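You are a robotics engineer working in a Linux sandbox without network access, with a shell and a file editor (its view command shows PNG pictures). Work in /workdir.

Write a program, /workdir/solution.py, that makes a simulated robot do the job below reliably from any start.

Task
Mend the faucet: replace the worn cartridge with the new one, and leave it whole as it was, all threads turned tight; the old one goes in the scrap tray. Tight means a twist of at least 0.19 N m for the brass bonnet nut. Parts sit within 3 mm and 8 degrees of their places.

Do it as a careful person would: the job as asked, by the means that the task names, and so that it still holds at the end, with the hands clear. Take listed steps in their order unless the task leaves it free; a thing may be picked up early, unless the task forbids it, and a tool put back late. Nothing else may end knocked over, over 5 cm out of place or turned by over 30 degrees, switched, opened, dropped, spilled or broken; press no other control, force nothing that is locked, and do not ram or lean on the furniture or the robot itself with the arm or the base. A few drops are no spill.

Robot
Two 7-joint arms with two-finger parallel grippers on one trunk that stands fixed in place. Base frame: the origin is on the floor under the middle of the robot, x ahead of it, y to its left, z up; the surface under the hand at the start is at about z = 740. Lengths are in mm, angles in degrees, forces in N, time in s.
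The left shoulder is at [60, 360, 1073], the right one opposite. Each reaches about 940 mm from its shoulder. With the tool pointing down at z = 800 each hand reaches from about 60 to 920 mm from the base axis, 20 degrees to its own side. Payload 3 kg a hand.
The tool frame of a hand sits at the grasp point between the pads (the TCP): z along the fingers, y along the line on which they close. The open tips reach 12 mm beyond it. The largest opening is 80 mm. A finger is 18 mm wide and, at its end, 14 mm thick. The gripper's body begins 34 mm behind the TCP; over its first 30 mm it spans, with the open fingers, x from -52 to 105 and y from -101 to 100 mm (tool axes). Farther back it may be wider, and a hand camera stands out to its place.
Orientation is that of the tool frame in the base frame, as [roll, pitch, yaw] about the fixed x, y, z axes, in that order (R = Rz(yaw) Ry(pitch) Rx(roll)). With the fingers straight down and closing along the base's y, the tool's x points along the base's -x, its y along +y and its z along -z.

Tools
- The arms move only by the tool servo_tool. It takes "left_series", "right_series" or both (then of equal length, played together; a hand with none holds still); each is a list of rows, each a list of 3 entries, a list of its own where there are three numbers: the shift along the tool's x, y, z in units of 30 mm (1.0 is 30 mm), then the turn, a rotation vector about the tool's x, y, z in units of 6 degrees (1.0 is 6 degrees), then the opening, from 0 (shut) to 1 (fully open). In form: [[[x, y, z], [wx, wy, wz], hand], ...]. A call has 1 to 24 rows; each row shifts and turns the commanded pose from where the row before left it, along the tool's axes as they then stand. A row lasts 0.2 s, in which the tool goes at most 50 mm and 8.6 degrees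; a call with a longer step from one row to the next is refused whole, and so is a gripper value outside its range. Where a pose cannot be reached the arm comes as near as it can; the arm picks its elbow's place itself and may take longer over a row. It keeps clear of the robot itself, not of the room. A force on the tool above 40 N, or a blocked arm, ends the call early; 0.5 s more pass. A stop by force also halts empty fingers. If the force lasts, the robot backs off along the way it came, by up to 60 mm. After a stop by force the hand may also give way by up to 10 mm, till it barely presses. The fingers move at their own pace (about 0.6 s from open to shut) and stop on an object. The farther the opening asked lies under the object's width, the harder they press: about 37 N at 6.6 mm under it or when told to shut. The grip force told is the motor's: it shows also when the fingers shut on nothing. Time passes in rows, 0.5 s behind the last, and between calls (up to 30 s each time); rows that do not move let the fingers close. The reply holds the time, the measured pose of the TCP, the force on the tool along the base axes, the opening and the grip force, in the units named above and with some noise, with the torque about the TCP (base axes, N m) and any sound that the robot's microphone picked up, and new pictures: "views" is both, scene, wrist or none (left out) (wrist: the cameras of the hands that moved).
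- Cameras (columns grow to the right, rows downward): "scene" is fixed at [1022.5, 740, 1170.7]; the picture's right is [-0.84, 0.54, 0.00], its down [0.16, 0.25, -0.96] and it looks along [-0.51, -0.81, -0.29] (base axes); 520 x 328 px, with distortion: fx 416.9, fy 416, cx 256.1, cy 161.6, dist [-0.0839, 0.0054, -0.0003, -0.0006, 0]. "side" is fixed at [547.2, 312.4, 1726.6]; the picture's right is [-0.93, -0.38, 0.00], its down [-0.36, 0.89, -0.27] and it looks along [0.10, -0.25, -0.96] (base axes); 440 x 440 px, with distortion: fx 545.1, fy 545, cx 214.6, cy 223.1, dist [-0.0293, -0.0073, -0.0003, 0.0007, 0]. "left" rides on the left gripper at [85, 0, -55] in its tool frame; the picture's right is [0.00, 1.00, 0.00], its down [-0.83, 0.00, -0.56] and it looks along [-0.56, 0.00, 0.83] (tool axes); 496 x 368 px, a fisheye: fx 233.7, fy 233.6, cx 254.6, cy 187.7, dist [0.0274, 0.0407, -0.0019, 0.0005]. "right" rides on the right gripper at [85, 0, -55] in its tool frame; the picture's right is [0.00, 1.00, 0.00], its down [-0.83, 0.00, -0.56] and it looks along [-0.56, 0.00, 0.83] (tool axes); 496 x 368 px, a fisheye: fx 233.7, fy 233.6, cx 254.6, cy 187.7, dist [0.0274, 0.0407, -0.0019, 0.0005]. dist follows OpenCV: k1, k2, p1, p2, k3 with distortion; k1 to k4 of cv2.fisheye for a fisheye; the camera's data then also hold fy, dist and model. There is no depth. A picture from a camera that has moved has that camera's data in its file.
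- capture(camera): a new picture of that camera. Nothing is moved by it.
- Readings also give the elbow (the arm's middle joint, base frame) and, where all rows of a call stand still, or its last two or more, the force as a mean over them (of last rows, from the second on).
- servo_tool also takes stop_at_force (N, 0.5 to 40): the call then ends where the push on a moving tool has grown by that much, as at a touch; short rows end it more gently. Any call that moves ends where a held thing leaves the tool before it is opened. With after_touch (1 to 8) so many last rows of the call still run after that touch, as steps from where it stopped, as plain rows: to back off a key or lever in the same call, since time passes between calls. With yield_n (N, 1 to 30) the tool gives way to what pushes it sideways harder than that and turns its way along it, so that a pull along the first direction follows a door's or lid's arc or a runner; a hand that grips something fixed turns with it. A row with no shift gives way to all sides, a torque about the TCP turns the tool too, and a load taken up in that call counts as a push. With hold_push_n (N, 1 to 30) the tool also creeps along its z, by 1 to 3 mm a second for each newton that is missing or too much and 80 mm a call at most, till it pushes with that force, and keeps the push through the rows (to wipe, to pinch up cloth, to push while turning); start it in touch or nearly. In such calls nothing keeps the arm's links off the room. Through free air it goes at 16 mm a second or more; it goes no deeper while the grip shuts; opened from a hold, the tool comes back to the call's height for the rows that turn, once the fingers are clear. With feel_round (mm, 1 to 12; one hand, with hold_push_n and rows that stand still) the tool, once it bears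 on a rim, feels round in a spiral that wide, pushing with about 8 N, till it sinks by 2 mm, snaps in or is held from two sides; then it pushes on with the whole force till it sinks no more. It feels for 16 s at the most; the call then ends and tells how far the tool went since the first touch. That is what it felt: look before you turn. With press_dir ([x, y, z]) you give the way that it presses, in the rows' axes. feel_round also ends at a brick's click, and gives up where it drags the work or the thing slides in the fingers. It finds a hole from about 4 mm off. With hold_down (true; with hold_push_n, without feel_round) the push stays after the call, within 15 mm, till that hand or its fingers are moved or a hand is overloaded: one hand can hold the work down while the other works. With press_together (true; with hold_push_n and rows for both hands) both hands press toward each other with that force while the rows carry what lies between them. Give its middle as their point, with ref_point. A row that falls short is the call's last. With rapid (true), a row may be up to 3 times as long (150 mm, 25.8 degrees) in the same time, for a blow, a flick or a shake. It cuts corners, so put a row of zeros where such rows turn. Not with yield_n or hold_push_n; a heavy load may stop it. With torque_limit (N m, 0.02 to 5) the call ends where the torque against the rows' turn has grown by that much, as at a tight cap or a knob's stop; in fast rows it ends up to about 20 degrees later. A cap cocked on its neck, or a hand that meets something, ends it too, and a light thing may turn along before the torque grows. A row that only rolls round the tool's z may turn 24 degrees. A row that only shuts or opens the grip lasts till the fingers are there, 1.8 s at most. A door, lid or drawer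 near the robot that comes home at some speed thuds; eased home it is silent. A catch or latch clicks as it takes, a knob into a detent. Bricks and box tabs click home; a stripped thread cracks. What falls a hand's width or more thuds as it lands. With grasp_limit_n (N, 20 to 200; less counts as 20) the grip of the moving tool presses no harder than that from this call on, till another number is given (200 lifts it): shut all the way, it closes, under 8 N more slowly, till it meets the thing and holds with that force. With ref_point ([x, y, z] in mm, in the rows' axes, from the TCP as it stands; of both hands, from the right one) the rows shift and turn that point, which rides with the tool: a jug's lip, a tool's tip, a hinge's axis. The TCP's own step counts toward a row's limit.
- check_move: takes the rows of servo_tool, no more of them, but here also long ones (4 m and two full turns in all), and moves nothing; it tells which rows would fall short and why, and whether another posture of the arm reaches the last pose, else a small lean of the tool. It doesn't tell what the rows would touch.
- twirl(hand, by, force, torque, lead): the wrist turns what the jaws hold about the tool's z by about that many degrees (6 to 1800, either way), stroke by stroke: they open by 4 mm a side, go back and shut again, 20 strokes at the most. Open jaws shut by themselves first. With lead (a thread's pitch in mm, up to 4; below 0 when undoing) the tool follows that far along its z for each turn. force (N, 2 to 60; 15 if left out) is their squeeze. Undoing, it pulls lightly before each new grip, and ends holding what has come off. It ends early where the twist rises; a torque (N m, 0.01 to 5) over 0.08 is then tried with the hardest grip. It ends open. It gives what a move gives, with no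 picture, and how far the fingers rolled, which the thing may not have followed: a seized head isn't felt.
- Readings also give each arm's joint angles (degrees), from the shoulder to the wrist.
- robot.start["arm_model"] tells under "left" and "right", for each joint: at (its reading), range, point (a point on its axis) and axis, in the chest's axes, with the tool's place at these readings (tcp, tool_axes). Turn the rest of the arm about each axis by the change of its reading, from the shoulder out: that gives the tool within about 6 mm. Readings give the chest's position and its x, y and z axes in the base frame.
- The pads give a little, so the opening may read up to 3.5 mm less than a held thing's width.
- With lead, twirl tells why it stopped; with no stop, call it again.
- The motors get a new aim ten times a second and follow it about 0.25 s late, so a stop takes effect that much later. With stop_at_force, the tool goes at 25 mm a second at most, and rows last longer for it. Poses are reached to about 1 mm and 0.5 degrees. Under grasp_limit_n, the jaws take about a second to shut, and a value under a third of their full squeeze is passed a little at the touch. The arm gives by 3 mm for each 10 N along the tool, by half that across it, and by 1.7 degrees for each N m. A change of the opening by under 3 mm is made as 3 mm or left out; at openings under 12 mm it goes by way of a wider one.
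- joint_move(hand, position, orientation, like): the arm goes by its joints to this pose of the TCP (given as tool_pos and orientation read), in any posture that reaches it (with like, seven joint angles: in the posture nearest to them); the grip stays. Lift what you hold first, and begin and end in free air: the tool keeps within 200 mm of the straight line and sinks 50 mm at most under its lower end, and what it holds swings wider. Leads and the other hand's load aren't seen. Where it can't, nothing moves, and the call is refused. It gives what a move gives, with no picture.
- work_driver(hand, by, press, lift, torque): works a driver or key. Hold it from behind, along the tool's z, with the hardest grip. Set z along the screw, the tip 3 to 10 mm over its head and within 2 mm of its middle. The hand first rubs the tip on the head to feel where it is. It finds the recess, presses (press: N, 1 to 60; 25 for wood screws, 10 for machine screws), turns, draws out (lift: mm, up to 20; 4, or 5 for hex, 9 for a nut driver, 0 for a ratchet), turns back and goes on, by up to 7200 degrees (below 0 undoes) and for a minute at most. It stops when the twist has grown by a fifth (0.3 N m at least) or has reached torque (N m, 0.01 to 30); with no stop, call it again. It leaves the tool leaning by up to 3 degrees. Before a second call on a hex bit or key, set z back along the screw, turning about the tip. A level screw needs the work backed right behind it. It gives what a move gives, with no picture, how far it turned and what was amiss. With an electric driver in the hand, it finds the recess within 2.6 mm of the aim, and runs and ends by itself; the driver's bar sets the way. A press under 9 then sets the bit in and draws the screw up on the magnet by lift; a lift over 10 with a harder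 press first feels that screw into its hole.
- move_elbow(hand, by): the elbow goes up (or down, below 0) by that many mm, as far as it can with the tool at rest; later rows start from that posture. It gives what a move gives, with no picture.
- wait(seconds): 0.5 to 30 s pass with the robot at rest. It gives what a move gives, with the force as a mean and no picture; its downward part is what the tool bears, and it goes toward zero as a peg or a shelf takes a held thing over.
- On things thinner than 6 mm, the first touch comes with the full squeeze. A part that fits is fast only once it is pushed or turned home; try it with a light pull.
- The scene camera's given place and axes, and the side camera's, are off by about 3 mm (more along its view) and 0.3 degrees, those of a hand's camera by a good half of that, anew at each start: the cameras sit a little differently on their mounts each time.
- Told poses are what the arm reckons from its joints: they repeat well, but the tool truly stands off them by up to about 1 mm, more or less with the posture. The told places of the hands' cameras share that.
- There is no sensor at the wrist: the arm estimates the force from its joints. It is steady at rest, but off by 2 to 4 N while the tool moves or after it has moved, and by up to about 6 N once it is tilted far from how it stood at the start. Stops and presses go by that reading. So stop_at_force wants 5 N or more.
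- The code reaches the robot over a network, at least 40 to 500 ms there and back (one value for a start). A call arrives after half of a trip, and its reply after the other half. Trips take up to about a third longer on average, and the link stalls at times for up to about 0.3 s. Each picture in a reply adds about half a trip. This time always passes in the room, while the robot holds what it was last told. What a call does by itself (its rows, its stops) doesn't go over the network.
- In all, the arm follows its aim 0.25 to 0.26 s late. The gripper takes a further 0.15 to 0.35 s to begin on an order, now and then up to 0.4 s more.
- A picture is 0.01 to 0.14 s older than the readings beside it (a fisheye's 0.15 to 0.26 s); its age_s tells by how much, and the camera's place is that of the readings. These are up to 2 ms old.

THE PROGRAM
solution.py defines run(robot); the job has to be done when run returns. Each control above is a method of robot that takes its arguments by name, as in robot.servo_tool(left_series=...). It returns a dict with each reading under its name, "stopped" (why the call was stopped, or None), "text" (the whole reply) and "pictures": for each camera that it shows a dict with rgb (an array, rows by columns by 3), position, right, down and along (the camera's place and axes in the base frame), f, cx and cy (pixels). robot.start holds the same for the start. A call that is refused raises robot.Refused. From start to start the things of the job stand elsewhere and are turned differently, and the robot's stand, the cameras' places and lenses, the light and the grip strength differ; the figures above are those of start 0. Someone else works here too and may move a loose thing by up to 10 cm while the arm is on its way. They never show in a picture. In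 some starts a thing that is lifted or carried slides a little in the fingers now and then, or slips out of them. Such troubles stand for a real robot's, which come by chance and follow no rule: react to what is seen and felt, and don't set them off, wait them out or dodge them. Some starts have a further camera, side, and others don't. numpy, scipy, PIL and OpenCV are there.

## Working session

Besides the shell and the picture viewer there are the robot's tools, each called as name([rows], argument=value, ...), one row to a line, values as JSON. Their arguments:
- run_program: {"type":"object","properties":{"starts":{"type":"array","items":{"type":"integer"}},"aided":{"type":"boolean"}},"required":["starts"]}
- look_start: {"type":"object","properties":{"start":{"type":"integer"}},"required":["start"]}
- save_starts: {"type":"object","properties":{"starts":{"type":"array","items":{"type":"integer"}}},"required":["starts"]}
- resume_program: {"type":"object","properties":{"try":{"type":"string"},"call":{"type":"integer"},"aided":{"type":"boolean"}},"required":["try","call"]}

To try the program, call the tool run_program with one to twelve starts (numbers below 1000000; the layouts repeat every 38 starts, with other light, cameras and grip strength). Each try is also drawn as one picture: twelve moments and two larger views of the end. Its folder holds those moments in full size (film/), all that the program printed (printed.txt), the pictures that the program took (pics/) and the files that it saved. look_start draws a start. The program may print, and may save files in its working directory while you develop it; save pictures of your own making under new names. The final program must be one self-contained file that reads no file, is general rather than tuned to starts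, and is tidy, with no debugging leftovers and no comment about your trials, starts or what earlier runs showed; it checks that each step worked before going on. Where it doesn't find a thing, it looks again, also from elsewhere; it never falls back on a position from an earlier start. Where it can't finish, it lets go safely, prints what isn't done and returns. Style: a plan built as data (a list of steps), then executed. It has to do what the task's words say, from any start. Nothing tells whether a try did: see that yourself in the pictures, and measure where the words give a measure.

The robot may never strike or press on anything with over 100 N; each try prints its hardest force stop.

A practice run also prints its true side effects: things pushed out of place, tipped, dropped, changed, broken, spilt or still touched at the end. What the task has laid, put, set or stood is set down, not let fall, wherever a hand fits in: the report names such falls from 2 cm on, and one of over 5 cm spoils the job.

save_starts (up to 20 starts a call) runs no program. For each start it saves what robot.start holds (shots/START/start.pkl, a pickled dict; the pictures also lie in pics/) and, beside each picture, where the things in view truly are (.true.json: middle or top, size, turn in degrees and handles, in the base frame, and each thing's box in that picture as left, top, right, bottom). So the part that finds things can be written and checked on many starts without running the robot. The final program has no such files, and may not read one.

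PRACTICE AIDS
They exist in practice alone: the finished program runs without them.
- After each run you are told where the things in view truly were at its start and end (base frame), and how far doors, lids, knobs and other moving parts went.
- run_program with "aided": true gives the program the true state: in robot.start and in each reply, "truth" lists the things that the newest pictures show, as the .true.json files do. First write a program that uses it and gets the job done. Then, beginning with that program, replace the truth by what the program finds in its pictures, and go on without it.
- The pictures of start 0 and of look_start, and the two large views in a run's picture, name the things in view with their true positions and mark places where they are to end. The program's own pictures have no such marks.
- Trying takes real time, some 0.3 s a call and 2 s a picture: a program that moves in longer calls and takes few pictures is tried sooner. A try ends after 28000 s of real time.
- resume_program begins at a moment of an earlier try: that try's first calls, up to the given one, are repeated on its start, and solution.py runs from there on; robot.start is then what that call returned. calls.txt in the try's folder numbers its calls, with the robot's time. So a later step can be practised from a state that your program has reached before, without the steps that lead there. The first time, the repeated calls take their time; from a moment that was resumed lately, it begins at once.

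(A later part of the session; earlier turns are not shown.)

```bash
cd /workdir; sed -n 1,520p dev/core.py
```

```text
"""Mends the faucet: strips it, swaps the cartridge and builds it up again.

One arm does the work and its hand camera does the seeing. Lengths are in mm and angles in
degrees. A hand's heading is the bearing along which its camera looks; a part's yaw equals
the spout's bearing when the part sits in the faucet.
"""
from collections import namedtuple
from copy import copy
from functools import lru_cache
from itertools import combinations, product

import cv2
import numpy as np
from scipy.optimize import least_squares, minimize
from scipy.spatial.transform import Rotation

BENCH_Z, TRAY_Z, PLATE_Z, MOUTH_Z = 740.0, 744.0, 757.0, 820.0
GUARD_Z = 835.0  # under this height the hand feels its way
TRAVEL_Z = 935.0  # a hand with its load clears the faucet
HIGH_Z = 1050.0  # a hand clears the leaflet
IDLE_Z = 1280.0  # the other hand passes under it
CRAMPED = 580.0  # nearer to the shoulder than this, a turning wrist swings the elbow far out
WRIST = 207.0  # how far it is behind the TCP
WRIST_PLAY = 140.0  # how far it may turn from the middle of its range
STEEP = 25.0  # a hand that leans more than this comes straight down, not along its fingers
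UP = np.array([0.0, 0.0, 1.0])
STILL = [0, 0, 0], [0, 0, 0]  # a row's shift and turn

# Colours are ranges of log(red / green) and log(green / blue).
RED = (0.55, 9), (-9, 0.7)
BLUE = (-9, -0.05), (-9, -0.1)
BRASS = (0, 0.6), (0.65, 9)
CHROME = (-0.3, 0.35), (-0.3, 0.45)
BROWN = (0, 0.55), (0.1, 0.75)

Part = namedtuple("Part", [
    "name", "radius", "height", "colour",
    "seat", "entry",  # the height of its foot when it is home, and where it meets its guide
    "slack", "push",  # how far over its seat it may rest, and the force that takes it home
    "grip", "width",  # where the jaws take it, over its foot, and their gap there
    "jaw_step", "skew",  # the turn from one way of gripping it to the next, and how far the jaws may be off it
    "waists",  # where else they may take it when it has fallen over
    "rights",  # the tilt from which it falls back onto its foot
    "profile",  # (radius, height) of the corners of its section
    "rims",  # (radius, height, first, last angle from the camera's side) of the edges that show upright
    "sides",  # (radius, from, to height) of the walls that show beside the jaws
    "skin"])  # (radius, height) at which its colour shows

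LEVER = Part("lever", 23, 42, CHROME, seat=861, entry=876, slack=6, push=12, grip=21, width=44.7, jaw_step=180, skew=16,
             waists=(6, 2.5), rights=40, profile=((5, 0), (22.5, 0), (22.5, 24), (17.8, 28), (0, 28), (0, 15), (5, 15)),
             rims=((17.8, 28, 0, 180), (22.5, 24, 0, 180), (22.5, 0, 0, 65)), sides=((22.5, 1, 12),), skin=(13, 28))
DOME = Part("dome", 28, 48, CHROME, seat=810, entry=854, slack=8, push=26, grip=38, width=54.8, jaw_step=15, skew=0,
            waists=(31, 15), rights=33,
            profile=((27, 0), (28, 0), (28, 44.5), (24.8, 48), (13.5, 48), (13.5, 45), (26, 45)),
            rims=((13.5, 48, 0, 180), (24.8, 48, 0, 180), (28, 44.5, 0, 180), (28, 0, 0, 65)),
            sides=((28, 1, 28),), skin=(19, 48))
NUT = Part("nut", 25, 42, BRASS, seat=812, entry=840, slack=7.5, push=0, grip=32, width=47.6, jaw_step=15, skew=0,
           waists=(27, 14), rights=33,
           profile=((20.5, 0), (24.8, 0), (24.8, 39), (23.7, 41), (12.5, 41), (12.5, 37), (20.5, 37)),
           rims=((12.5, 41, 0, 180), (23.7, 41, 0, 180), (24.8, 0, 0, 65)), sides=((24.8, 1, 22),), skin=(18, 41))
RING = Part("ring", 17, 9, RED, seat=840, entry=851, slack=4, push=0, grip=14.5, width=32.7, jaw_step=15, skew=0,
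            waists=(6, 2), rights=60, profile=((12, 0), (17, 0), (17, 8.3), (12, 8.3)),
            rims=((12, 8.3, 0, 180), (17, 8.3, 0, 180), (17, 0, 0, 65), (12, 0, 115, 180)), sides=(), skin=(14.5, 8.3))
NEW = Part("new cartridge", 20, 74, BLUE, seat=802, entry=820, slack=11, push=26, grip=64, width=9, jaw_step=90, skew=40,
           waists=(30, 14), rights=19,
           profile=((0, 0), (17.3, 0), (17.3, 38), (11.8, 38), (11.8, 48.5), (5.3, 48.5), (5.3, 74), (0, 74)),
           rims=((17.3, 0.5, 0, 65), (17.3, 38, 0, 110), (11.8, 48.5, 0, 90), (11.8, 38, 0, 65)),
           sides=((17.3, 1, 38), (11.8, 40, 48)), skin=(17.3, 28))
WORN = NEW._replace(name="worn cartridge", colour=BROWN)

TRAY_HALF, TRAY_HEIGHT, PLATE_HALF = np.array([55.0, 42.5]), 25.0, np.array([70.0, 50.0])
SPOUT_RADIUS, HANDLE_LENGTH = 10.0, 92.0
SPOUT = np.array([[30, 0, 788], [88, 0, 806], [148, 0, 821], [163, 0, 822], [178, 0, 811], [184, 0, 790]])  # its middle line
HANDLE = np.linspace([22, 0, 20.7], [90, 0, 35.4], 18)  # the lever's handle, likewise
DOTS = {"red": (1.6, 7, 28.1), "blue": (1.6, -7, 28.1)}  # on the lever's cap
SCREWS = [(u, v, PLATE_Z) for u in (-57, 57) for v in (-37, 37)]

# The share of a part's outline that has to show: to be worth a look, at its known place, or elsewhere.
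GLIMPSED, FOUND, SURE = 0.2, 0.33, 0.53
# N m: what a loose nut may read, what has to show for a tight one, and what is aimed at.
FREE_TWIST, TIGHT, FULL_TWIST = 0.11, 0.26, 0.40
FIRM_PUSH = 35.0  # N

Place = namedtuple("Place", "foot yaw")
Pose = namedtuple("Pose", "middle axes")  # of a part that may lie any way
# How a part sits in the jaws: its foot from the TCP, the lean at which it is upright, its yaw from the heading.
Hold = namedtuple("Hold", "part offset pitch yaw width")
# How a fallen part hangs in the jaws: its pose in the tool frame, and the lean and height at which it is let down.
Catch = namedtuple("Catch", "part pose lean height width")


class Mishap(Exception):
    """A step went wrong and may be tried again."""


# ---------------------------------------------------------------- geometry

def wrap(angle):
    return (angle + 180.0) % 360.0 - 180.0


def along(angle):
    """Level unit vectors with these bearings."""
    angle = np.radians(angle)
    return np.stack([np.cos(angle), np.sin(angle), np.zeros_like(angle)], -1)


def bearing(vector):
    return np.degrees(np.arctan2(vector[..., 1], vector[..., 0]))


def span(vector):
    """Length as seen from above."""
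    return np.hypot(vector[..., 0], vector[..., 1])


def unit(vector):
    return vector / (np.linalg.norm(vector, axis=-1, keepdims=True) + 1e-9)


def at_height(point, z):
    return np.array([point[0], point[1], z], float)


def upright_axes(yaw, lean=0.0):
    """Axes turned by yaw, with the lower end swung toward that bearing by lean."""
    yaw, lean = np.broadcast_arrays(yaw, np.radians(lean))
    ahead, cos, sin = along(yaw), np.cos(lean)[..., None], np.sin(lean)[..., None]
    return np.stack([ahead * cos + UP * sin, along(yaw + 90), UP * cos - ahead * sin], -1)


def tool_axes(heading, lean=0.0):
    return upright_axes(heading, lean) * [-1, 1, -1]


def way_up(heading, lean):
    """How a hand in this posture goes when it rises by one millimetre."""
    back = upright_axes(heading, lean * (np.abs(lean) < STEEP))[..., 2]
    return back / back[..., 2:]


def middle_height(part):
    return max(z for _, z in part.profile) / 2


def extent(part, height, tilt):
    """How far the part, tilted so, reaches under the point at that height on its axis."""
    (radius, z), tilt = np.transpose(part.profile), np.radians(tilt)[..., None]
    return (radius * np.abs(np.sin(tilt)) + (height - z) * np.cos(tilt)).max(-1)


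def hand_extent(lean):
    """How high the TCP has to stay over the bench, for the finger tips and for the gripper's body."""
    sin, cos = np.abs(np.sin(np.radians(lean))), np.cos(np.radians(lean))
    return np.maximum(12 * cos + 9 * sin + 1.5, np.where(lean > 0, 98, 53) * sin - 45 * cos + 9)


def in_batches(function, *arrays, size=8000):
    return np.concatenate([function(*(a[at:at + size] for a in arrays)) for at in range(0, len(arrays[0]), size)])


def placed(points, place):
    """Points of a thing's own frame in the base frame."""
    return np.asarray(points, float) @ upright_axes(place.yaw).T + place.foot


def grid(centre, half, pitch):
    steps = np.arange(-(half // pitch), half // pitch + 1) * pitch
    x, y = np.meshgrid(steps, steps)
    return np.dstack([x, y, np.zeros_like(x)]) + centre


def circle(radius, z, count=16):
    return radius * along(np.arange(count) * 360 / count) + z * UP


def dotted(corners):
    """Points at most 8 mm apart on the line through these corners."""
    return np.concatenate([np.linspace(a, b, int(np.linalg.norm(b - a) / 8) + 1, endpoint=False)
                           for a, b in zip(corners, corners[1:])] + [corners[-1:]])


def rectangle(half, z, count=13):
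    x, y = np.meshgrid(*np.linspace(-half, half, count).T)
    rim = np.pad(np.zeros((count - 2, count - 2), bool), 1, constant_values=True)
    return np.column_stack([x[rim], y[rim], np.full(rim.sum(), z)])


def inside(points, place, half):
    return (np.abs((points - place.foot) @ upright_axes(place.yaw))[..., :2] < half).all(-1)


# ---------------------------------------------------------------- pictures

class Picture:
    def __init__(self, data, mount=np.zeros(6)):
        self.rgb = data["rgb"]
        self.focal = np.array([data["f"], data.get("fy", data["f"])])
        self.centre = np.array([data["cx"], data["cy"]])
        self.dist = np.array(data.get("dist", np.zeros(5)), float)
        self.fisheye = data.get("model") == "fisheye"
        u, _, vt = np.linalg.svd([data["right"], data["down"], data["along"]])
        self.told = np.array(data["position"], float), u @ vt
        self.remount(mount)

        smooth = cv2.GaussianBlur(self.rgb.astype(np.float32), (0, 0), 0.7)
        self.tint = -np.diff(np.log(smooth + 4), axis=2)
        self.features = {"red": self.tint[..., 0], "blue": -self.tint.sum(2), "grey": -self.tint[..., 1]}

        # Edge directions as doubled angles, so that dark-to-light and light-to-dark agree.
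        level = cv2.GaussianBlur(smooth.mean(2), (0, 0), 3)[..., None] + 25
        slope = (cv2.Sobel(smooth, -1, 1, 0) + 1j * cv2.Sobel(smooth, -1, 0, 1)) / (8 * level)
        edges = (slope ** 2).sum(2)
        edges /= cv2.dilate(np.abs(edges), np.ones((3, 3))) + 0.025 ** 2
        self.edges = np.dstack([edges.real, edges.imag]).astype(np.float32)

        # The part of a hand camera's picture that the gripper leaves free.
        x, y = np.moveaxis((np.dstack(np.indices(self.rgb.shape[:2])[::-1]) - self.centre) / self.focal, 2, 0)
        fingers = (y > 0.22) & (np.abs(x) > 0.3) & (np.abs(x) < 0.31 + 1.4 * y)
        self.clear = np.float32((np.hypot(x, y) < 1.15) & (y < 0.52) & ~fingers)

    def remount(self, mount):
        """Corrects the told pose of the camera by a shift and a turn in its own axes."""
        place, axes = self.told
        self.place = place + mount[:3] @ axes
        self.axes = Rotation.from_rotvec(mount[3:], degrees=True).as_matrix() @ axes

    def fisheye_radius(self, angle):
        return angle * np.polyval([*self.dist[3::-1], 1], angle * angle)

    def project(self, points):
        q = (np.asarray(points, float) - self.place) @ self.axes.T
        if self.fisheye:
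            r = span(q) + 1e-9
            scale = self.fisheye_radius(np.minimum(np.arctan2(r, q[..., 2]), 1.5)) / r
            return q[..., :2] * scale[..., None] * self.focal + self.centre
        flat = np.clip(q[..., :2] / np.maximum(q[..., 2:], 1e-3), -1.2, 1.2)
        scale = np.polyval([self.dist[1], self.dist[0], 1], span(flat) ** 2)
        return flat * scale[..., None] * self.focal + self.centre

    def rays(self, pixels):
        flat = (pixels - self.centre) / self.focal
        radius, table = span(flat) + 1e-9, np.linspace(0, 1.5, 300)
        angle = np.interp(radius, self.fisheye_radius(table), table)
        return np.column_stack([flat * (np.sin(angle) / radius)[:, None], np.cos(angle)]) @ self.axes

    def sample(self, image, points):
        """The image's values at a two-dimensional array of points."""
        return cv2.remap(np.asarray(image, np.float32), self.project(points).astype(np.float32), None, cv2.INTER_CUBIC)

    def shows(self, points):
        return self.sample(self.clear, points.reshape(-1, 1, 3)).reshape(points.shape[:-1]) > 0.9

    def edge_score(self, outline, feet, axes):
        """For each pose, the share of the outline that lies along edges of the picture."""
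        points, ahead = (feet[:, None] + ends @ np.swapaxes(axes, -1, -2) for ends in outline)
        way = (self.project(ahead) - self.project(points)) @ [1, 1j]
        return (self.sample(self.edges, points) @ [1, -1j] * -(way / (np.abs(way) + 1e-9)) ** 2).real.mean(1)


def has_colour(tint, colour):
    low, high = np.transpose(colour)
    return ((tint > low) & (tint < high)).all(-1)


def outline(part, distance=85.0, spacing=6.0):
    """Short pieces of the part's visible edges, for a camera that far off toward +x."""
    points, ways = [], []
    for radius, z, first, last in part.rims:
        angles = np.outer([1, -1], np.arange(first + spacing / 2, last, spacing)).ravel()
        points.append(radius * along(angles) + z * UP)
        ways.append(along(angles + 90))
    for (radius, low, high), sign in product(part.sides, (1, -1)):
        heights = np.arange(low, high, spacing / 3)[:, None]
        points.append(radius * along(sign * np.degrees(np.arccos(radius / max(distance, radius)))) + heights * UP)
        ways.append(np.ones_like(heights) * UP)
    points = np.concatenate(points)
    return points, points + 0.1 * np.concatenate(ways)


def polish(score, starts):
    """Climbs from each start to the top of score; gives the highest top and where it is."""
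    tops = [minimize(lambda x: -score(x[None])[0], start, method="Nelder-Mead",
                     options={"initial_simplex": start + 0.6 * np.eye(len(start) + 1, len(start), -1),
                              "xatol": 0.03, "fatol": 2e-3}) for start in starts]
    best = min(tops, key=lambda top: top.fun)
    return -best.fun, best.x


def distinct_best(scores, points, apart, count):
    """The indices of the best scores whose points lie apart."""
    for _ in range(count):
        best = scores.argmax()
        scores = np.where(np.linalg.norm(points - points[best], axis=1) < apart, -1, scores)
        yield best


def find_standing(picture, part, feet):
    """The score and the foot of the part standing upright near one of these feet."""
    def facing(feet):
        return upright_axes(bearing(picture.place - feet))

    def coloured(feet):
        skin = part.skin[0] * along(np.array([-50.0, -25, 0, 25, 50])) + part.skin[1] * UP
        tint = picture.sample(picture.tint, feet[:, None] + skin @ np.swapaxes(facing(feet), 1, 2))
        return has_colour(np.median(tint, 1), part.colour) & tint.any(2).all(1)

    feet = feet.reshape(-1, 3)
    feet = feet[in_batches(coloured, feet)]
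    if not len(feet):
        return 0.0, None
    rough, tops = outline(part, spacing=15.0), []
    scores = in_batches(lambda some: picture.edge_score(rough, some, facing(some)), feet)
    for foot in feet[list(distinct_best(scores, feet, 1.2, 6))]:
        fine, axes = outline(part, span(picture.place - foot)), facing(foot)
        score, shift = polish(lambda xy: picture.edge_score(fine, foot + xy @ np.eye(2, 3), axes), [np.zeros(2)])
        tops.append((score, foot + [*shift, 0]))
    return max(tops, key=lambda top: top[0])


@lru_cache(None)
def silhouette(part, angle, spacing):
    """Short pieces of the edges, about the part's middle, that show from that far off its axis toward +x."""
    profile, middle = np.array(part.profile, float), middle_height(part) * UP
    eye, points, ways = middle + 240 * upright_axes(180.0, angle)[:, 2], [], []
    for (radius, z), (next_radius, next_z) in zip(profile, np.roll(profile, -1, 0)):
        angles = np.linspace(0, 360, round(2 * np.pi * radius / spacing), endpoint=False)
        points.append(radius * along(angles) + z * UP)
        ways.append(along(angles + 90))
        for sign in (1, -1) if next_radius == radius < eye[0] else ():
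            heights = np.arange(z + spacing / 2, next_z, spacing)[:, None]
            points.append(radius * along(sign * np.degrees(np.arccos(radius / eye[0]))) + heights * UP)
            ways.append(np.ones_like(heights) * UP)
    points, ways = np.concatenate(points), np.concatenate(ways)
    sight = unit(eye - points)
    paths = np.float32(10 * (points[:, None] + sight[:, None] * np.arange(1.5, 80, 0.5)[:, None]))
    section = cv2.erode(cv2.fillPoly(np.zeros((800, 300), np.uint8), [np.int32(10 * profile + [0, 5])], 1), np.ones((5, 5)))
    hidden = cv2.remap(section, span(paths), paths[..., 2] + 5, cv2.INTER_NEAREST).any(1)
    shown = ~hidden & (np.abs((sight * ways).sum(1)) < 0.85)
    return points[shown] - middle, points[shown] - middle + 0.1 * ways[shown]


def handle_scores(picture, middles, axes):
    """For each pose of the lever, the share of its handle that shows as a grey stripe."""
    line = middles[:, None] + (HANDLE[3:-1] - middle_height(LEVER) * UP) @ np.swapaxes(axes, 1, 2)
    across = unit(np.cross(line[:, -1] - line[:, 0], picture.place - middles))
    half = np.linalg.norm(np.einsum("ni,nij->nj", across, axes) * [0, 8, 4], axis=1)[:, None]

    def tinge(aside):
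        return np.abs(picture.sample(picture.features["grey"], line + (aside * across)[:, None]) + 0.1)

    left, right = (tinge(side * (half + 3)) - tinge(side * (half - 3)) for side in (1, -1))
    return np.tanh(np.maximum(left + right + 2 * np.minimum(left, right), 0) / 0.4).mean(1)


def pose_scores(pictures, part, middles, axes, spacing, with_handle=False):
    """For each pose, the share of the part's edges that shows in the pictures which have it in view."""
    total, views, ups = 0, 0.5, axes[:, :, 2]
    for picture in pictures:
        sight = unit(picture.place - middles)
        cos = (sight * ups).sum(1)
        ahead = unit(sight - cos[:, None] * ups)
        facing, angles = np.stack([ahead, np.cross(ups, ahead), ups], -1), np.round(np.degrees(np.arccos(cos)) / 5) * 5
        shown, scores = picture.shows(middles), np.zeros(len(middles))
        for angle in np.unique(angles[shown]):
            some = shown & (angles == angle)
            scores[some] = picture.edge_score(silhouette(part, angle, spacing), middles[some], facing[some])
        if with_handle:
            scores *= 0.5 + 0.7 * handle_scores(picture, middles, axes)
        total, views = total + scores * shown, views + shown
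    return total / views


def find_lying(pictures, part, ground):
    """The score and the pose of the part that rests any way up near one of these points."""
    def coloured(ground):
        probes = ground[:, None] + circle(0.75 * part.radius, min(part.radius, part.height), 8)
        shares = [has_colour(p.sample(p.tint, probes), part.colour).mean(1) * p.shows(ground) for p in pictures]
        return np.max(shares, 0) > 0.45

    def posed(x):
        return middle + 2 * x[:, :3], start @ Rotation.from_rotvec(5 * x[:, 3:], degrees=True).as_matrix()

    ground = ground[in_batches(coloured, ground)]
    if not len(ground):
        return 0.0, None
    on_side = product(range(0, 360, 15), (90, 109) if part.width < part.radius else (90,))
    yaws, tilts = np.array([(0, 0), (0, 180), *on_side], float).T
    middles = (ground[:, None] + extent(part, middle_height(part), tilts)[:, None] * UP).reshape(-1, 3)
    axes = np.tile(upright_axes(yaws, tilts), (len(ground), 1, 1))
    scores, tops = in_batches(lambda *poses: pose_scores(pictures, part, *poses, 7.0), middles, axes), []
    for best in distinct_best(scores, np.hstack([middles, 15 * axes[:, :, 2]]), 8, 10):
        middle, rolled = middles[best], axes[best] @ upright_axes(np.arange(0.0, 360.0, 2.0))
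        start = rolled[pose_scores(pictures, part, np.tile(middle, (len(rolled), 1)), rolled, 7.0, part is LEVER).argmax()]
        score, x = polish(lambda x: pose_scores(pictures, part, *posed(x), 3.0, part is LEVER), [np.zeros(6)])
        tops.append((score, Pose(*(a[0] for a in posed(x[None])))))
    return max(tops, key=lambda top: top[0])


def find_held(picture, hold, tcp, axes):
    """The score, the foot's offset from the TCP and the pitch of a part in the jaws."""
    level_axes, edges = axes * [-1, 1, -1], outline(hold.part)

    def offsets(x):
        return (x[:, :3] - hold.part.grip * UP) * [-1, -1, 1]

    def score(x):
        part_axes = level_axes @ upright_axes(0.0, -x[:, 3]) * [-1, -1, 1]
        feet = tcp + np.einsum("nij,nj->ni", part_axes, x[:, :3] - hold.part.grip * UP)
        sunk = np.abs(offsets(x)[:, 2] - hold.offset[2])
        return picture.edge_score(edges, feet, part_axes) - 0.02 * np.minimum(sunk, 2)

    tries = np.array(list(product(np.arange(-7, 7.1, 0.7), [0], np.arange(-7, 7.1, 0.7),
                                  hold.pitch + np.arange(-14, 14.1, 1.0))))
    best, x = polish(score, tries[np.argsort(-score(tries))[:4]])
    return best, offsets(x[None])[0], x[3]


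def dot_scores(picture, foot, axes):
    """How well each whole degree of yaw fits the line between the lever's red and blue dots."""
    cap = foot + axes[:, 2] * DOTS["red"][2]
    red, blue = (find_mark(picture, colour, cap, 12) for colour in DOTS)
    if red is None or blue is None or abs(span(red - blue) - 14) > 2.5:
        return np.zeros(360)
    return along(np.arange(360.0) + 90) @ (red - blue) / 14


def rib_scores(picture, foot, axes):
    """How well the new cartridge's rib stands out of its body for each whole degree of yaw."""
    rib = np.array(list(product([-2, 0, 2], [-19.2], [2, 8, 14, 20, 24])))
    points = rib @ np.swapaxes(upright_axes(np.arange(360.0)), 1, 2)
    eye = (picture.place - foot) @ axes
    sight = (points - eye) / (points[..., 2:] - eye[2])
    beside_body = np.all([span(eye + sight * (z - eye[2])) > 18.2 for z in range(0, 40, 2)], 0)
    blue = picture.sample(picture.features["blue"], foot + points @ axes.T)
    return (np.clip(blue / 0.4, -1, 1) * beside_body).sum(1) / (beside_body.sum(1) + 1)


def peak_yaw(scores):
    """The middle of the highest hump of scores given for 0, 1, ... 359 degrees."""
    best = np.argmax(sum(np.roll(scores, shift) for shift in range(-8, 9)))
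    near = np.arange(best - 25, best + 26)
    weights = np.maximum(scores[near % 360] - (scores[best] + np.median(scores)) / 2, 0) + 1e-9
    return np.average(near, weights=weights)


def rough_tray(pictures):
    points = grid([550, 0, BENCH_Z + 15], 900, 6.0)
    votes = sum(cv2.blur(p.sample(p.tint[..., 0] > 0.7, points), (13, 13)) for p in pictures)
    return at_height(points.reshape(-1, 3)[votes.argmax()], BENCH_Z)


def find_tray(pictures, centre, half, yaws=range(0, 180, 4)):
    """The score and the place of the red tray, at most half from centre."""
    pitch = 2.0
    points, near = grid(at_height(centre, BENCH_Z), half + 84, pitch), grid(np.zeros(3), 84, pitch)
    masks = [np.where(p.clear, has_colour(p.tint, RED), 0.4) for p in pictures]
    red = np.mean([np.minimum(*(p.sample(mask, points + z * UP) for z in (2, TRAY_HEIGHT - 2)))
                   for p, mask in zip(pictures, masks)], 0)
    tops = []
    for yaw in yaws:
        floor, border = (inside(near, Place(np.zeros(3), yaw), TRAY_HALF + margin) for margin in (0, 14))
        border &= ~floor
        match = cv2.GaussianBlur(cv2.filter2D(red, -1, floor / floor.sum() - border / border.sum()), (0, 0), 1)
        match[span(points - centre) > half] = 0
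        tops.append((match.max(), Place(points.reshape(-1, 3)[match.argmax()], yaw)))
    return max(tops, key=lambda top: top[0])


def blobs(image, radius):
    """How far each pixel stands above a ring around it."""
    size = round(radius)
    ring = cv2.circle(np.zeros((2 * size + 1, 2 * size + 1), np.uint8), (size, size), size, 1)
    image = cv2.GaussianBlur(image, (0, 0), radius / 5)
    return np.maximum(image - cv2.dilate(image, ring), 0)


def find_faucet(pictures, centre):
    """The score and the place of the faucet, by the dots on its lever and the screws in its plate."""
    pitch, small = 1.5, np.ones((3, 3))
    cap, plate = (grid(at_height(centre, z), 350, pitch) for z in (LEVER.seat + DOTS["red"][2], PLATE_Z))
    dots = [{colour: cv2.dilate(blobs(p.sample(p.features[colour], cap), 6 / pitch), small) for colour in DOTS}
            for p in pictures]
    screws = 0
    for picture in pictures:
        grey = picture.sample(picture.features["grey"], plate)
        on_plate = cv2.blur(grey, (15, 15)) < -0.3
        screws += cv2.dilate(np.minimum(blobs(grey, 7.5 / pitch), 0.08) * on_plate, np.ones((5, 5)))

    def shifted(image, point, yaw):
        x, y, _ = upright_axes(yaw) @ point / pitch
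        return cv2.warpAffine(image, np.float32([[1, 0, -x], [0, 1, -y]]), image.shape[::-1])

    tops = []
    for yaw in np.arange(0.0, 360.0, 5.0):
        pairs = (np.minimum(*(shifted(seen[colour], DOTS[colour], yaw) for colour in DOTS)) for seen in dots)
        match = sum(cv2.dilate(np.minimum(pair, 0.12), small) for pair in pairs)
        match = cv2.GaussianBlur(match * sum(np.sqrt(shifted(screws, screw, yaw)) for screw in SCREWS), (0, 0), 1)
        tops.append((match.max(), Place(at_height(cap.reshape(-1, 3)[match.argmax()], 0), yaw)))
    return max(tops, key=lambda top: top[0])


def find_mark(picture, colour, point, search):
    """Where a coloured dot or a grey screw shows near this point and at its height, or None."""
    pitch, size = 0.25, 7 if colour == "grey" else 5
    points = grid(point, search + 3 * size, pitch)
    feature = picture.sample(picture.features[colour], points)
    contrast = cv2.GaussianBlur(feature, (0, 0), size / 4 / pitch) - cv2.GaussianBlur(feature, (0, 0), size / 2 / pitch)
    near = span(points - point) < search
    strength = contrast[near].max()
    if strength < (0.03 if colour == "grey" else 0.045):
        return None
    mark = np.average(points[near], 0, np.maximum(contrast[near] - 0.8 * strength, 0))
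    if colour == "grey" and picture.sample(picture.features[colour], mark + circle(8, 0, 32)[None]).max() > -0.27:
        return None
    return mark


def measure_faucet(pictures, rough):
    """The faucet's exact place and the camera's mount, from the marks seen all round."""
```

```bash
cd /workdir; sed -n 520,1020p dev/core.py
```

```text
    """The faucet's exact place and the camera's mount, from the marks seen all round."""
    marks = [(colour, np.add(dot, LEVER.seat * UP)) for colour, dot in DOTS.items()]
    marks += [("grey", np.array(screw)) for screw in SCREWS]
    spread = np.array([2, 2, 2, 0.17, 0.17, 0.17, 10, 10, 5, 0.7, 0.5, 0.5])

    def faucet(x):
        return Place(rough.foot + [x[6], x[7], 0], rough.yaw + x[8])

    def where(x, colour, point):
        return placed(point + (colour != "grey") * x[9:], faucet(x))

    def misses(x):
        for picture in pictures:
            picture.remount(x[:6])
        return np.concatenate([(p.project(where(x, *mark)) - pixel) / 0.3 for p, mark, pixel in seen] + [x / spread])

    x = np.zeros(12)
    for search in (8, 3):
        seen = [(p, mark, find_mark(p, mark[0], where(x, *mark), search)) for p, mark in product(pictures, marks)]
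        seen = [(p, mark, p.project(point)) for p, mark, point in seen if point is not None]
        x = least_squares(misses, x, loss="soft_l1").x
        close = np.linalg.norm(misses(x)[:-12].reshape(-1, 2), axis=1) < 4
    if close.sum() < 12 or close.mean() < 0.7:
        raise Mishap("the marks on the faucet don't agree")
    return faucet(x), x[:6]


def find_free_bench(pictures, centre):
    """Points of the bench, the room of the bench's own colour around each, and how far each is from the edge."""
    pitch = 3.0
    points = grid(at_height(centre, BENCH_Z), 420, pitch)
    votes, views = np.zeros((2, *points.shape[:2]))
    for picture in pictures:
        tint, seen = picture.sample(picture.tint, points), picture.sample(picture.clear, points) > 0.9
        wood = seen & (np.abs(span(points - centre) - 120) < 40) & has_colour(tint, ((0.1, 0.38), (0.27, 0.55)))
        if wood.sum() > 100:
            votes += seen & (np.abs(tint - np.median(tint[wood], 0) - [0, 0.01]) < [0.08, 0.1]).all(2)
            views += seen
    patches = cv2.connectedComponents(cv2.medianBlur(np.uint8((votes > 0.6 * views) & (views > 1)), 5))[1]
    if not patches.any():
        raise Mishap("no free bench is to be seen")
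    free = np.uint8(patches == np.bincount(patches[patches > 0]).argmax())

    def depth(mask):
        return cv2.distanceTransform(np.pad(mask, 1), cv2.DIST_L2, 5)[1:-1, 1:-1] * pitch

    bench = cv2.fillConvexPoly(np.zeros_like(free), cv2.convexHull(cv2.findNonZero(free)), 1)
    return points[::4, ::4].reshape(-1, 3), depth(free)[::4, ::4].ravel(), depth(bench)[::4, ::4].ravel()


def find_leaflet(pictures, centre):
    """A point of the leaflet's sloping face and its normal, from its print; None if there is none."""
    sift, views, cloud = cv2.SIFT_create(contrastThreshold=0.015), [], [np.zeros((0, 3))]
    for picture in pictures:
        keys, looks = sift.detectAndCompute(cv2.cvtColor(picture.rgb, cv2.COLOR_RGB2GRAY), np.uint8(picture.clear))
        if len(keys) > 1:
            views.append((picture.place, picture.rays(cv2.KeyPoint_convert(keys)), looks))
    for (eye_a, rays_a, looks_a), (eye_b, rays_b, looks_b) in combinations(views, 2):
        pairs = [best for best, second in cv2.BFMatcher().knnMatch(looks_a, looks_b, 2)
                 if best.distance < 0.8 * second.distance]
        a, b = rays_a[[pair.queryIdx for pair in pairs]], rays_b[[pair.trainIdx for pair in pairs]]
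        normal = np.cross(a, b)
        spread = (normal ** 2).sum(1) + 1e-12
        far_a, far_b = ((np.cross(eye_b - eye_a, ray) * normal).sum(1) / spread for ray in (b, a))
        on_a, on_b = eye_a + a * far_a[:, None], eye_b + b * far_b[:, None]
        cloud.append(on_a[(np.minimum(far_a, far_b) > 50) & (spread > 0.02) & (np.linalg.norm(on_a - on_b, axis=1) < 3)])
    cloud = np.concatenate(cloud)
    away = span(cloud - centre)
    cloud = cloud[(cloud[:, 2] > BENCH_Z + 30) & (cloud[:, 2] < HIGH_Z) & (away > 100) & (away < 480)]
    if len(cloud) < 20:
        return None
    a, b, c = cloud[np.random.default_rng(0).integers(len(cloud), size=(3, 2000))]
    normals = np.cross(b - a, c - a)
    normals /= np.linalg.norm(normals, axis=1, keepdims=True) + 1e-9
    on_face = np.abs(np.einsum("tpi,ti->tp", cloud - a[:, None], normals)) < 4
    face = cloud[on_face[np.argmax(on_face.sum(1) * (np.abs(np.abs(normals[:, 2]) - 0.5) < 0.2))]]
    if len(face) < 20:
        return None
    normal = np.linalg.svd(face - face.mean(0), full_matrices=False)[2][2]
    return face.mean(0), normal * np.sign(normal[2])


# ---------------------------------------------------------------- the arm

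class Arm:
    """Moves one hand to absolute poses: a position, a heading and a lean."""

    def __init__(self, robot, side):
        self.robot, self.side, self.reply = robot, side, robot.start
        self.sign = 1 if side == "left" else -1
        self.shoulder = np.add(robot.start["arm_model"][side]["point"][0], robot.start["chest position"])
        self.opening = float(self.reading("finger_gap"))
        self.aim_here()
        self.camera = (robot.start["pictures"][side]["position"] - self.pos) @ self.reckoned[1]
        self.mount = np.zeros(6)
        self.idle_twists = []  # what the arm reads as a twist when there is none

    def reading(self, name):
        return np.array(self.reply[f"{self.side}_{name}"], float)

    def measured(self):
        """The position and the axes of the tool."""
        return self.reading("tool_pos"), Rotation.from_euler("xyz", self.reading("orientation"), degrees=True).as_matrix()

    def twist(self):
        return self.reading("torque")[2] - np.median(self.idle_twists[-80:])

    def measured_pose(self):
        pos, axes = self.measured()
        rough = bearing(pos - self.shoulder) + self.sign * self.reading("joint angles")[6]
        return np.array([*pos, rough + wrap(bearing(axes[:, 1]) - 90 - rough), np.degrees(np.arcsin(-axes[2, 0]))])

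    def aim_at(self, pose):
        self.pos, self.heading, self.lean = pose[:3], *pose[3:]
        self.reckoned = self.pos, tool_axes(self.heading, self.lean)  # where the rows so far put the tool

    def aim_here(self):
        self.aim_at(self.measured_pose())
        self.reckoned = self.measured()

    def mid_heading(self, pos):
        """The heading at which the wrist is in the middle of its range."""
        return bearing(pos - self.shoulder) - 45 * self.sign

    def wrist_turn(self, pos, heading):
        return wrap(heading - self.mid_heading(pos))

    def spare_reach(self, pos, axes=tool_axes(0.0)):
        wrist = np.einsum("...i,...ij->...j", pos - self.shoulder, axes) - [0, 0, WRIST]
        return 718 - np.hypot(span(wrist) - 88, wrist[..., 2])

    def nearest_reachable(self, pos, spare):
        pos = np.array(pos, float)
        while self.spare_reach(pos) < spare:
            pos -= along(bearing(pos - self.shoulder))
        return pos

    def row_to(self, pose):
        pos, axes = self.reckoned
        self.aim_at(pose)
        spin = Rotation.from_matrix(axes.T @ self.reckoned[1]).as_rotvec(degrees=True)
        return [np.round((self.pos - pos) @ axes / 30, 6).tolist(), np.round(spin / 6, 6).tolist(), min(self.opening / 80, 1.0)]

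    def servo(self, rows, **options):
        try:
            self.reply = self.robot.servo_tool(**{f"{self.side}_series": rows}, **options)
        except self.robot.Refused:
            self.aim_here()
            raise

    def move(self, pos=None, heading=None, lean=None, step=35.0, turn=7.5, rest=0, loaded=False, **options):
        """Goes in rows of at most step mm and turn degrees; tells whether a stop that was asked for ended it.

        Half of what the tool ends off its aim is made up for in the next move, unless it is loaded.
        """
        start = np.array([*self.pos, self.heading, self.lean])
        way = np.array([*(self.pos if pos is None else pos), self.heading if heading is None else heading,
                        self.lean if lean is None else lean]) - start
        count = int(np.ceil(max(np.linalg.norm(way[:3]) / step, np.linalg.norm(way[3:]) / turn, 1)))
        poses = start + way * np.minimum(np.arange(1, count + rest + 1) / count, 1)[:, None]
        for some in np.split(poses, range(24, len(poses), 24)):
            self.servo([self.row_to(pose) for pose in some], **options)
            stopped = self.reply["stopped"] or "out of reach" * ("out of reach" in self.reply["text"])
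            if stopped and "asked" not in stopped and not ("its limit" in stopped and "stop_at_force" in options):
                if "blocked" in stopped:
                    self.lift_elbow()
                self.aim_here()
                raise Mishap(f"the arm was stopped ({stopped})")
            if stopped:
                self.aim_at(start + way * ((self.measured_pose() - start) @ way) / (way @ way + 1e-9))
                if "now the measured one" in stopped:
                    self.reckoned = self.measured()
                return True
        if not loaded:
            self.idle_twists.append(self.reading("torque")[2])
            (pos, axes), (true_pos, true_axes) = self.reckoned, self.measured()
            self.reckoned = (pos + true_pos) / 2, Rotation.from_matrix([axes, true_axes]).mean().as_matrix()
        return False

    def lift_elbow(self):
        """Undoes the elbow's drift to the side."""
        self.reply = self.robot.move_elbow(hand=self.side, by=200)

    def can_reach(self, pos, heading, lean):
        """Asks the robot whether the hand gets over this pose upright, leans there and comes down."""
        ghost, above = copy(self), at_height(pos, TRAVEL_Z)
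        corners = np.array([[*self.pos, self.heading, self.lean], [*above, heading, 0], [*above, heading, lean],
                            [*pos, heading, lean]])
        poses = np.concatenate([np.linspace(a, b, 7)[1:] for a, b in zip(corners, corners[1:])])
        reply = self.robot.check_move(**{f"{self.side}_series": [ghost.row_to(pose) for pose in poses]})
        return "short" not in reply["text"]

    def feel_round(self, push, width):
        """Presses straight down and feels round for a hole."""
        self.servo([[*STILL, self.opening / 80]] * 2, hold_push_n=push, feel_round=width,
                   press_dir=(-UP @ self.reckoned[1]).tolist())
        self.aim_at(np.array([*self.reading("tool_pos"), self.heading, self.lean]))

    def set_jaws(self, opening):
        """Opens or shuts the jaws, and tells their gap."""
        self.opening = opening
        for _ in range(3):
            self.servo([[*STILL, opening / 80]])
            if not self.reply["stopped"]:
                break
            self.reckoned = self.measured()
        return self.reading("finger_gap")

    def look(self):
        pos, axes = self.measured()
        data = self.robot.capture(camera=self.side)["pictures"][self.side]
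        return Picture({**data, "position": pos + axes @ self.camera}, self.mount)


# ---------------------------------------------------------------- the bench

def jaw_opening(part):
    return part.width + min(1.5 * part.width, 23)


def hand_shape(opening, *load):
    """For each opening, rounded boxes in the tool frame: from x, to x, half y, rounding, lower end."""
    boxes = np.array([(-8, 8, 13, 1, 12), (-8, 8, 24, 3, -6), (-32, 85, 81, 20, -34), *load], float)
    return boxes + np.reshape(opening, (-1, 1, 1)) * np.outer(np.arange(len(boxes)) < 2, [0, 0, 0.5, 0, 0])


def upright_shape(part):
    """The hand with an upright part between its open jaws."""
    handle = HANDLE_LENGTH - part.radius if part is LEVER else 0
    return hand_shape(jaw_opening(part), (-handle, handle, 0, part.radius, part.grip))


@lru_cache(None)
def surface(part):
    """Points all over the part, about its middle."""
    points = [circle(radius, z, 24) for radius, z in dotted(np.array([*part.profile, part.profile[0]]))[:-1]]
    points += [HANDLE + [0, y, z] for y, z in product((-8, 8), (-4, 4)) if part is LEVER]
    return np.concatenate(points) - middle_height(part) * UP


def judge_grips(part, middles, axes):
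    """For poses of a fallen part in the tool frame: its width, and the cost, lean and height of letting it down.

    It costs least where the part falls onto its foot, more where it comes to lie on its side.
    """
    points, leans = middles[:, None] + surface(part) @ np.swapaxes(axes, 1, 2), np.arange(-56.0, 41.0, 2.0)
    x, y, z = np.moveaxis(points, 2, 0)
    width = 2 * np.where((np.abs(x) < 11) & (z < 14), np.abs(y), 0).max(1)
    vertical = tool_axes(0.0, leans)[:, 2].T
    heights, tilts = -(points @ vertical).min(1), np.degrees(np.arccos(np.clip(axes[:, :, 2] @ vertical, -1, 1)))
    costs = np.where(tilts < part.rights, np.maximum(tilts - part.rights / 3, 0) / 3, 25 + np.abs(tilts - 85) / 3)
    costs += heights + middles @ vertical - extent(part, middle_height(part), tilts) + np.abs(leans) / 40
    costs[(heights < hand_extent(leans)) | (z.min(1) < -30)[:, None] | (width > 76)[:, None]] = np.inf
    each, best = np.arange(len(costs)), costs.argmin(1)
    return np.column_stack([width, costs[each, best], leans[best], heights[each, best]])


def top_points(part):
    """The top of a part, as points in its own frame."""
    if part.width < part.radius:
        return np.concatenate([circle(part.radius, 38), circle(12, 49), circle(6.5, part.height)])
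    handle = np.linspace([30, 0, part.height], [HANDLE_LENGTH, 0, part.height], 8 if part is LEVER else 0)
    return np.concatenate([circle(part.radius, part.height), handle + [0, 8, 0], handle - [0, 8, 0]])


class Bench:
    """Knows what stands where, and chooses hand poses that keep clear of it."""

    def __init__(self, arm, faucet, tray, pictures):
        self.arm, self.faucet, self.tray = arm, faucet, tray
        self.spots, self.room, self.inland = find_free_bench(pictures, faucet.foot)
        self.leaflet = find_leaflet(pictures, faucet.foot)
        self.places = {part: self.seat(part) for part in (LEVER, DOME, NUT, RING, WORN)}
        self.failed = []  # the headings of grasps that came to nothing

    def seat(self, part):
        return Place(at_height(self.faucet.foot, part.seat), self.faucet.yaw)

    def on_faucet(self, part):
        return part in self.places and span(self.places[part].foot - self.faucet.foot) < 15

    def in_tray(self, part):
        return part in self.places and inside(self.places[part].foot, self.tray, TRAY_HALF)

    def level(self, points):
        """The points on the bench, the tray's floor or the faucet's plate under these."""
        z = np.select([inside(points, self.faucet, PLATE_HALF), inside(points, self.tray, TRAY_HALF)], [PLATE_Z, TRAY_Z], BENCH_Z)
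        return points * [1, 1, 0] + z[..., None] * UP

    def ground(self, part, centre, half, pitch, but=()):
        """Points around centre on which the part could rest."""
        points = self.level(grid(centre, half, pitch))
        others = [self.faucet.foot, *but] + [place.foot for other, place in self.places.items() if other is not part]
        return points[np.all([span(points - foot) > 30 for foot in others], 0)]

    def off_leaflet(self, pos):
        """The position, raised till the hand can turn there clear of the leaflet."""
        if not self.leaflet:
            return pos
        point, normal = self.leaflet
        return at_height(pos, np.clip(pos[2] + (95 - (pos - point) @ normal) / normal[2], pos[2], HIGH_Z))

    def follow(self, picture):
        """Notes where the loose things in the picture stand; tells whether one has moved."""
        moved = False
        score, tray = find_tray([picture], self.tray.foot, 130)
        if score > max(find_tray([picture], self.tray.foot, 3, [self.tray.yaw])[0] + 0.1, 0.6):
            moved, self.tray = True, tray
        for part, place in self.places.items():
            if self.on_faucet(part) or not picture.shows(place.foot):
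                continue
            score, foot = find_standing(picture, part, grid(place.foot, 6, 1.0))
            if score < FOUND:
                score, foot = find_standing(picture, part, self.ground(part, place.foot, 130, 1.5))
                if score < SURE:
                    continue
            shifted = span(foot - place.foot) > 6
            self.places[part] = Place(foot, None if shifted and part.jaw_step > 15 else place.yaw)
            moved |= shifted
        return moved

    def obstacles(self, but):
        """Points on top of all that a hand coming down could meet."""
        ridge = SPOUT_RADIUS * np.array([[0, -1, 0], [0, -0.7, 0.7], [0, 0, 1], [0, 0.7, 0.7], [0, 1, 0]])
        fixed = [(dotted(SPOUT)[:, None] + ridge).reshape(-1, 3), circle(28, MOUTH_Z), rectangle(PLATE_HALF, PLATE_Z)]
        points = [placed(np.concatenate(fixed), self.faucet), placed(rectangle(TRAY_HALF - 2, TRAY_HEIGHT), self.tray)]
        points += [placed(top_points(part), Place(place.foot, place.yaw or 0.0))
                   for part, place in self.places.items() if part is not but]
        return np.concatenate(points)

    def clearance(self, part, shape, tcp, heading, lean, obstacles):
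        """The least room around the shape on its way down to each pose, and in the camera's view of the part."""
        axes, shape = tool_axes(heading, lean), np.broadcast_to(shape, (len(tcp), *shape.shape[1:]))
        if np.abs(lean).max() > STEEP:
            obstacles = np.concatenate([obstacles - depth * UP for depth in (0, 30, 60)])
            obstacles = obstacles[obstacles[:, 2] > BENCH_Z]

        def room(x, y, z, back, front, half, rounding, end):
            aside = np.hypot(x - np.clip(x, back, front), y - np.clip(y, -half, half)) - rounding
            return np.maximum(aside, z - end).min(1)

        def least_room(tcp, axes, shape):
            local = np.moveaxis((obstacles - tcp[:, None]) @ axes, 2, 0)
            in_view = np.maximum(room(*local, 0, 45, 0, part.radius, part.grip - 28) + 12, 4)
            return np.min([room(*local, *box) for box in np.moveaxis(shape, 0, 2)[..., None]] + [in_view], 0)

        least = in_batches(least_room, tcp, axes, shape, size=1000)
        if self.leaflet:
            point, normal = self.leaflet
            x, y, z = (normal @ axes).T
            for back, front, half, rounding, end in [*np.moveaxis(shape, 0, 2), (0, 0, 0, 110, -200)]:
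                nearest = np.minimum(back * x, front * x) - half * np.abs(y) - rounding * np.hypot(x, y) + end * z
                least = np.minimum(least, (tcp - point) @ normal + nearest)
        return least

    def best_pose(self, part, shape, tcp, heading, lean, merit, wanted):
        """Of these poses the one that is reached, has the room wanted and has the most merit."""
        arm = self.arm
        turn, axes = arm.wrist_turn(tcp, heading), tool_axes(heading, lean)
        above = tcp + way_up(heading, lean) * (TRAVEL_Z - tcp[:, 2:])
        spare = np.minimum(arm.spare_reach(tcp, axes), arm.spare_reach(above, axes))
        spare = np.where(np.abs(lean) > STEEP, np.minimum(spare, arm.spare_reach(above)), spare)
        folded = 380 + 1.5 * np.abs(lean) - span(tcp - WRIST * axes[:, :, 2] - arm.shoulder)
        merit = merit - np.abs(turn) / 100 + np.minimum(spare, 15) / 3 - np.maximum(folded, 0) / 7
        usable = (np.abs(turn) <= WRIST_PLAY) & (spare > 0) & np.isfinite(merit)
        if not usable.any():
            raise Mishap(f"there is no place for the {part.name} within reach")
        tcp, heading, lean, merit = (a[usable] for a in (tcp, arm.mid_heading(tcp) + turn, lean, merit))
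        room = self.clearance(part, shape[usable] if len(shape) > 1 else shape, tcp, heading, lean, self.obstacles(part))
        merit = np.where(room > -5, merit + np.minimum(room, wanted) + 3 * np.minimum(room - 3, 0), -np.inf)
        while np.isfinite(merit.max()):
            best = merit.argmax()
            if abs(lean[best]) < STEEP or arm.can_reach(tcp[best], heading[best], 1.08 * lean[best]):
                return tcp[best], heading[best], lean[best]
            merit[(np.abs(heading - heading[best]) < 20) & (lean / lean[best] > 0.9) & (span(tcp - tcp[best]) < 80)] = -np.inf
        raise Mishap(f"there is no room for the hand with the {part.name}")

    def shunned(self, heading):
        return sum(np.abs(wrap(heading - failed)) < 40 for failed in self.failed)

    def grasp_pose(self, part):
        """A pose that grips the part, if possible so that it can go straight onto the faucet."""
        foot, yaw = self.places[part]
        turn, skew, lean = np.array(list(product(np.arange(0.0, 360.0, part.jaw_step),
                                                 range(-part.skew, part.skew + 1, 8), range(-24, 25, 8)))).T
        fits = np.abs(self.arm.wrist_turn(self.faucet.foot, self.faucet.yaw + turn)) <= WRIST_PLAY
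        tcp = foot + part.grip * UP + np.abs(lean)[:, None] * UP * (part is RING) / 6
        heading = yaw + turn + skew
        merit = 8 * fits - 9 * self.shunned(heading) - np.abs(skew) / 4 - np.abs(lean) / 2
        return self.best_pose(part, hand_shape(jaw_opening(part)), tcp, heading, lean, merit, 15)

    def lying_grasp(self, part, pose):
        """A pose that grips a fallen part so that it can be turned toward upright, or at least moved; and its catch."""
        heading, lean, waist, back = np.array(list(product(range(0, 360, 6), range(-56, 41, 4),
                                                           (*part.waists, middle_height(part)), (3, 7, 11))), float).T
        axes = tool_axes(heading, lean)
        held = np.swapaxes(axes, 1, 2) @ pose.axes
        middles = back[:, None] * UP - (waist - middle_height(part))[:, None] * held[:, :, 2]
        tcp = pose.middle - np.einsum("nij,nj->ni", axes, middles)
        width, cost, *letting_down = in_batches(lambda *poses: judge_grips(part, *poses), middles, held, size=200).T
        askew = np.abs(np.sin(2 * np.arcsin(np.clip(held[:, 1, 2], -1, 1))))  # the jaws meet neither its wall nor its ends
        cost += 0.7 * np.maximum(width - 2 * part.radius, 0) + 25 * askew ** 2 + back + np.abs(lean) / 20
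        cost += 9 * self.shunned(heading)
        cost[tcp[:, 2] < self.level(pose.middle)[2] + hand_extent(lean)] = np.inf
        grasp = self.best_pose(part, hand_shape(np.minimum(width + 16, 80)), tcp, heading, lean, -cost, 10)
        best = np.argmin(np.linalg.norm(tcp - grasp[0], axis=1) + np.abs(wrap(heading - grasp[1])) + np.abs(lean - grasp[2]))
        return grasp, Catch(part, Pose(middles[best], held[best]), *(a[best] for a in letting_down), width[best])

    def free_spots(self, part, radius):
        """Spots near the faucet with that much free bench round them, and their merit.

        What can roll is kept away from the bench's edge.
        """
        away = span(self.spots - self.faucet.foot)
        apart = np.min([span(self.spots - place.foot) for place in self.places.values()], 0, initial=90)
        merit = 7 * np.sqrt(np.clip(self.room - radius, 0, 40)) + apart / 2 - away / 12
        merit += np.minimum(self.inland, 160) / 3 * (part is not LEVER)
        free = (self.room > radius + 10) & (away > 100) & (away < 300) & ~inside(self.spots, self.tray, TRAY_HALF)
        return self.spots[free], merit[free]

    def regrasp_merit(self, part, shape, tcp, heading, lean):
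        """How well the hand comes back to each pose once a cartridge stands in the tray."""
        in_tray = placed(rectangle(TRAY_HALF - 25, TRAY_Z - BENCH_Z + WORN.height, 5), self.tray)
        obstacles = np.concatenate([self.obstacles(part), in_tray[:0 if self.in_tray(WORN) else None]])
        room = self.clearance(part, shape, tcp, heading, np.full(len(tcp), lean), obstacles)
        return 2 * np.minimum(room - 12, 0) + np.minimum(self.arm.spare_reach(tcp, tool_axes(heading, lean)) - 10, 0)

    def parking_pose(self, hold):
        """A pose that stands the held part upright on free bench near the faucet."""
        part, shape = hold.part, upright_shape(hold.part)
        spots, merit = self.free_spots(part, part.radius)
        spot, turn = (a.ravel() for a in np.meshgrid(range(len(spots)), np.arange(-180.0, 180.0, 30.0)))
        heading = self.arm.heading + turn
        merit = merit[spot] - np.abs(turn) / 60 + self.regrasp_merit(part, shape, spots[spot] + part.grip * UP, heading, 0.0)
        tcp = spots[spot] - upright_axes(heading) @ hold.offset
        return self.best_pose(part, shape, tcp, heading, np.full(len(tcp), hold.pitch), merit, 28)

    def tipping_pose(self, catch):
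        """A pose on free bench at which to let down a part that was gripped lying."""
        part, (middle, axes) = catch.part, catch.pose
        spots, merit = self.free_spots(part, middle_height(part) + 5)
        spot, heading = (a.ravel() for a in np.meshgrid(range(len(spots)), np.arange(0.0, 360.0, 20.0)))
        tcp, merit = spots[spot] + catch.height * UP, merit[spot]
        top, again = tool_axes(0.0, catch.lean) @ axes[:, 2], (heading, 0.0)
        if top[2] < np.cos(np.radians(part.rights)):  # it will lie, and the next grip leans toward its top
            again = (heading + bearing(top), -45.0) if top[0] > 0 else (heading + bearing(-top), 28.0)
        merit = merit + self.regrasp_merit(part, hand_shape(2 * part.radius + 16), tcp, *again) - 25 * self.shunned(heading)
        x, y, z = (middle + surface(part) @ axes.T).T
        shape = hand_shape(catch.width + 12, (x.min(), x.max(), np.abs(y).max(), 0, z.max()))
        return self.best_pose(part, shape, tcp, heading, np.full(len(tcp), catch.lean), merit, 20)

    def tray_pose(self, hold):
        """A pose that stands the held part in the tray, leaning where that is needed to reach it."""
        u, v, heading, lean = np.array(list(product(range(-28, 29, 7), range(-16, 17, 8), range(0, 360, 20),
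                                                    range(-24, 25, 6))), float).T
        tilt = lean - hold.pitch
        feet = placed(np.column_stack([u, v, TRAY_Z - BENCH_Z + 17 * np.abs(np.sin(np.radians(tilt)))]), self.tray)
        tcp = feet - upright_axes(heading, tilt) @ hold.offset
        merit = -np.abs(tilt) / 2 - np.hypot(u, v) / 10
        return self.best_pose(hold.part, upright_shape(hold.part), tcp, heading, lean, merit, 12)


# ---------------------------------------------------------------- the job

class Job:
    def __init__(self, robot):
        self.arms = [Arm(robot, side) for side in ("right", "left")]
        self.start_pictures = [Picture(data) for data in robot.start["pictures"].values()]
        self.arm = self.bench = self.hold = None
        self.missing = {}  # parts that have to be looked for, and where they were last

    # moving

    def go(self, *pose, **options):
        """Moves the working hand, and checks that it keeps its load."""
        stopped = self.arm.move(*pose, **options)
        if self.hold and not self.jaws_hold(self.hold):
            raise Mishap(f"the {self.hold.part.name} slipped out of the jaws")
        return stopped

    def jaws_hold(self, hold):
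        return -2.5 < self.arm.reading("finger_gap") - hold.width < 4.5

    def over(self, z, pose=None):
        """The point at that height on the line along which the hand comes down to a pose."""
        tcp, heading, lean = pose or (self.arm.pos, self.arm.heading, self.arm.lean)
        return tcp + way_up(heading, lean) * (z - tcp[2])

    def rise(self):
        if self.arm.pos[2] < TRAVEL_Z - 1:
            over_faucet = span(self.arm.pos - self.bench.faucet.foot) < 25
            self.go(at_height(self.arm.pos, TRAVEL_Z) if over_faucet else self.over(TRAVEL_Z))
        if abs(self.arm.lean) > STEEP:
            self.go(lean=0.0)

    def travel(self, pose):
        """Goes over a pose, and leans far only there."""
        self.rise()
        if abs(pose[2]) > STEEP:
            self.go(self.over(TRAVEL_Z, pose), pose[1], 0.0)
        self.go(self.over(TRAVEL_Z, pose), *pose[1:], rest=1)
```

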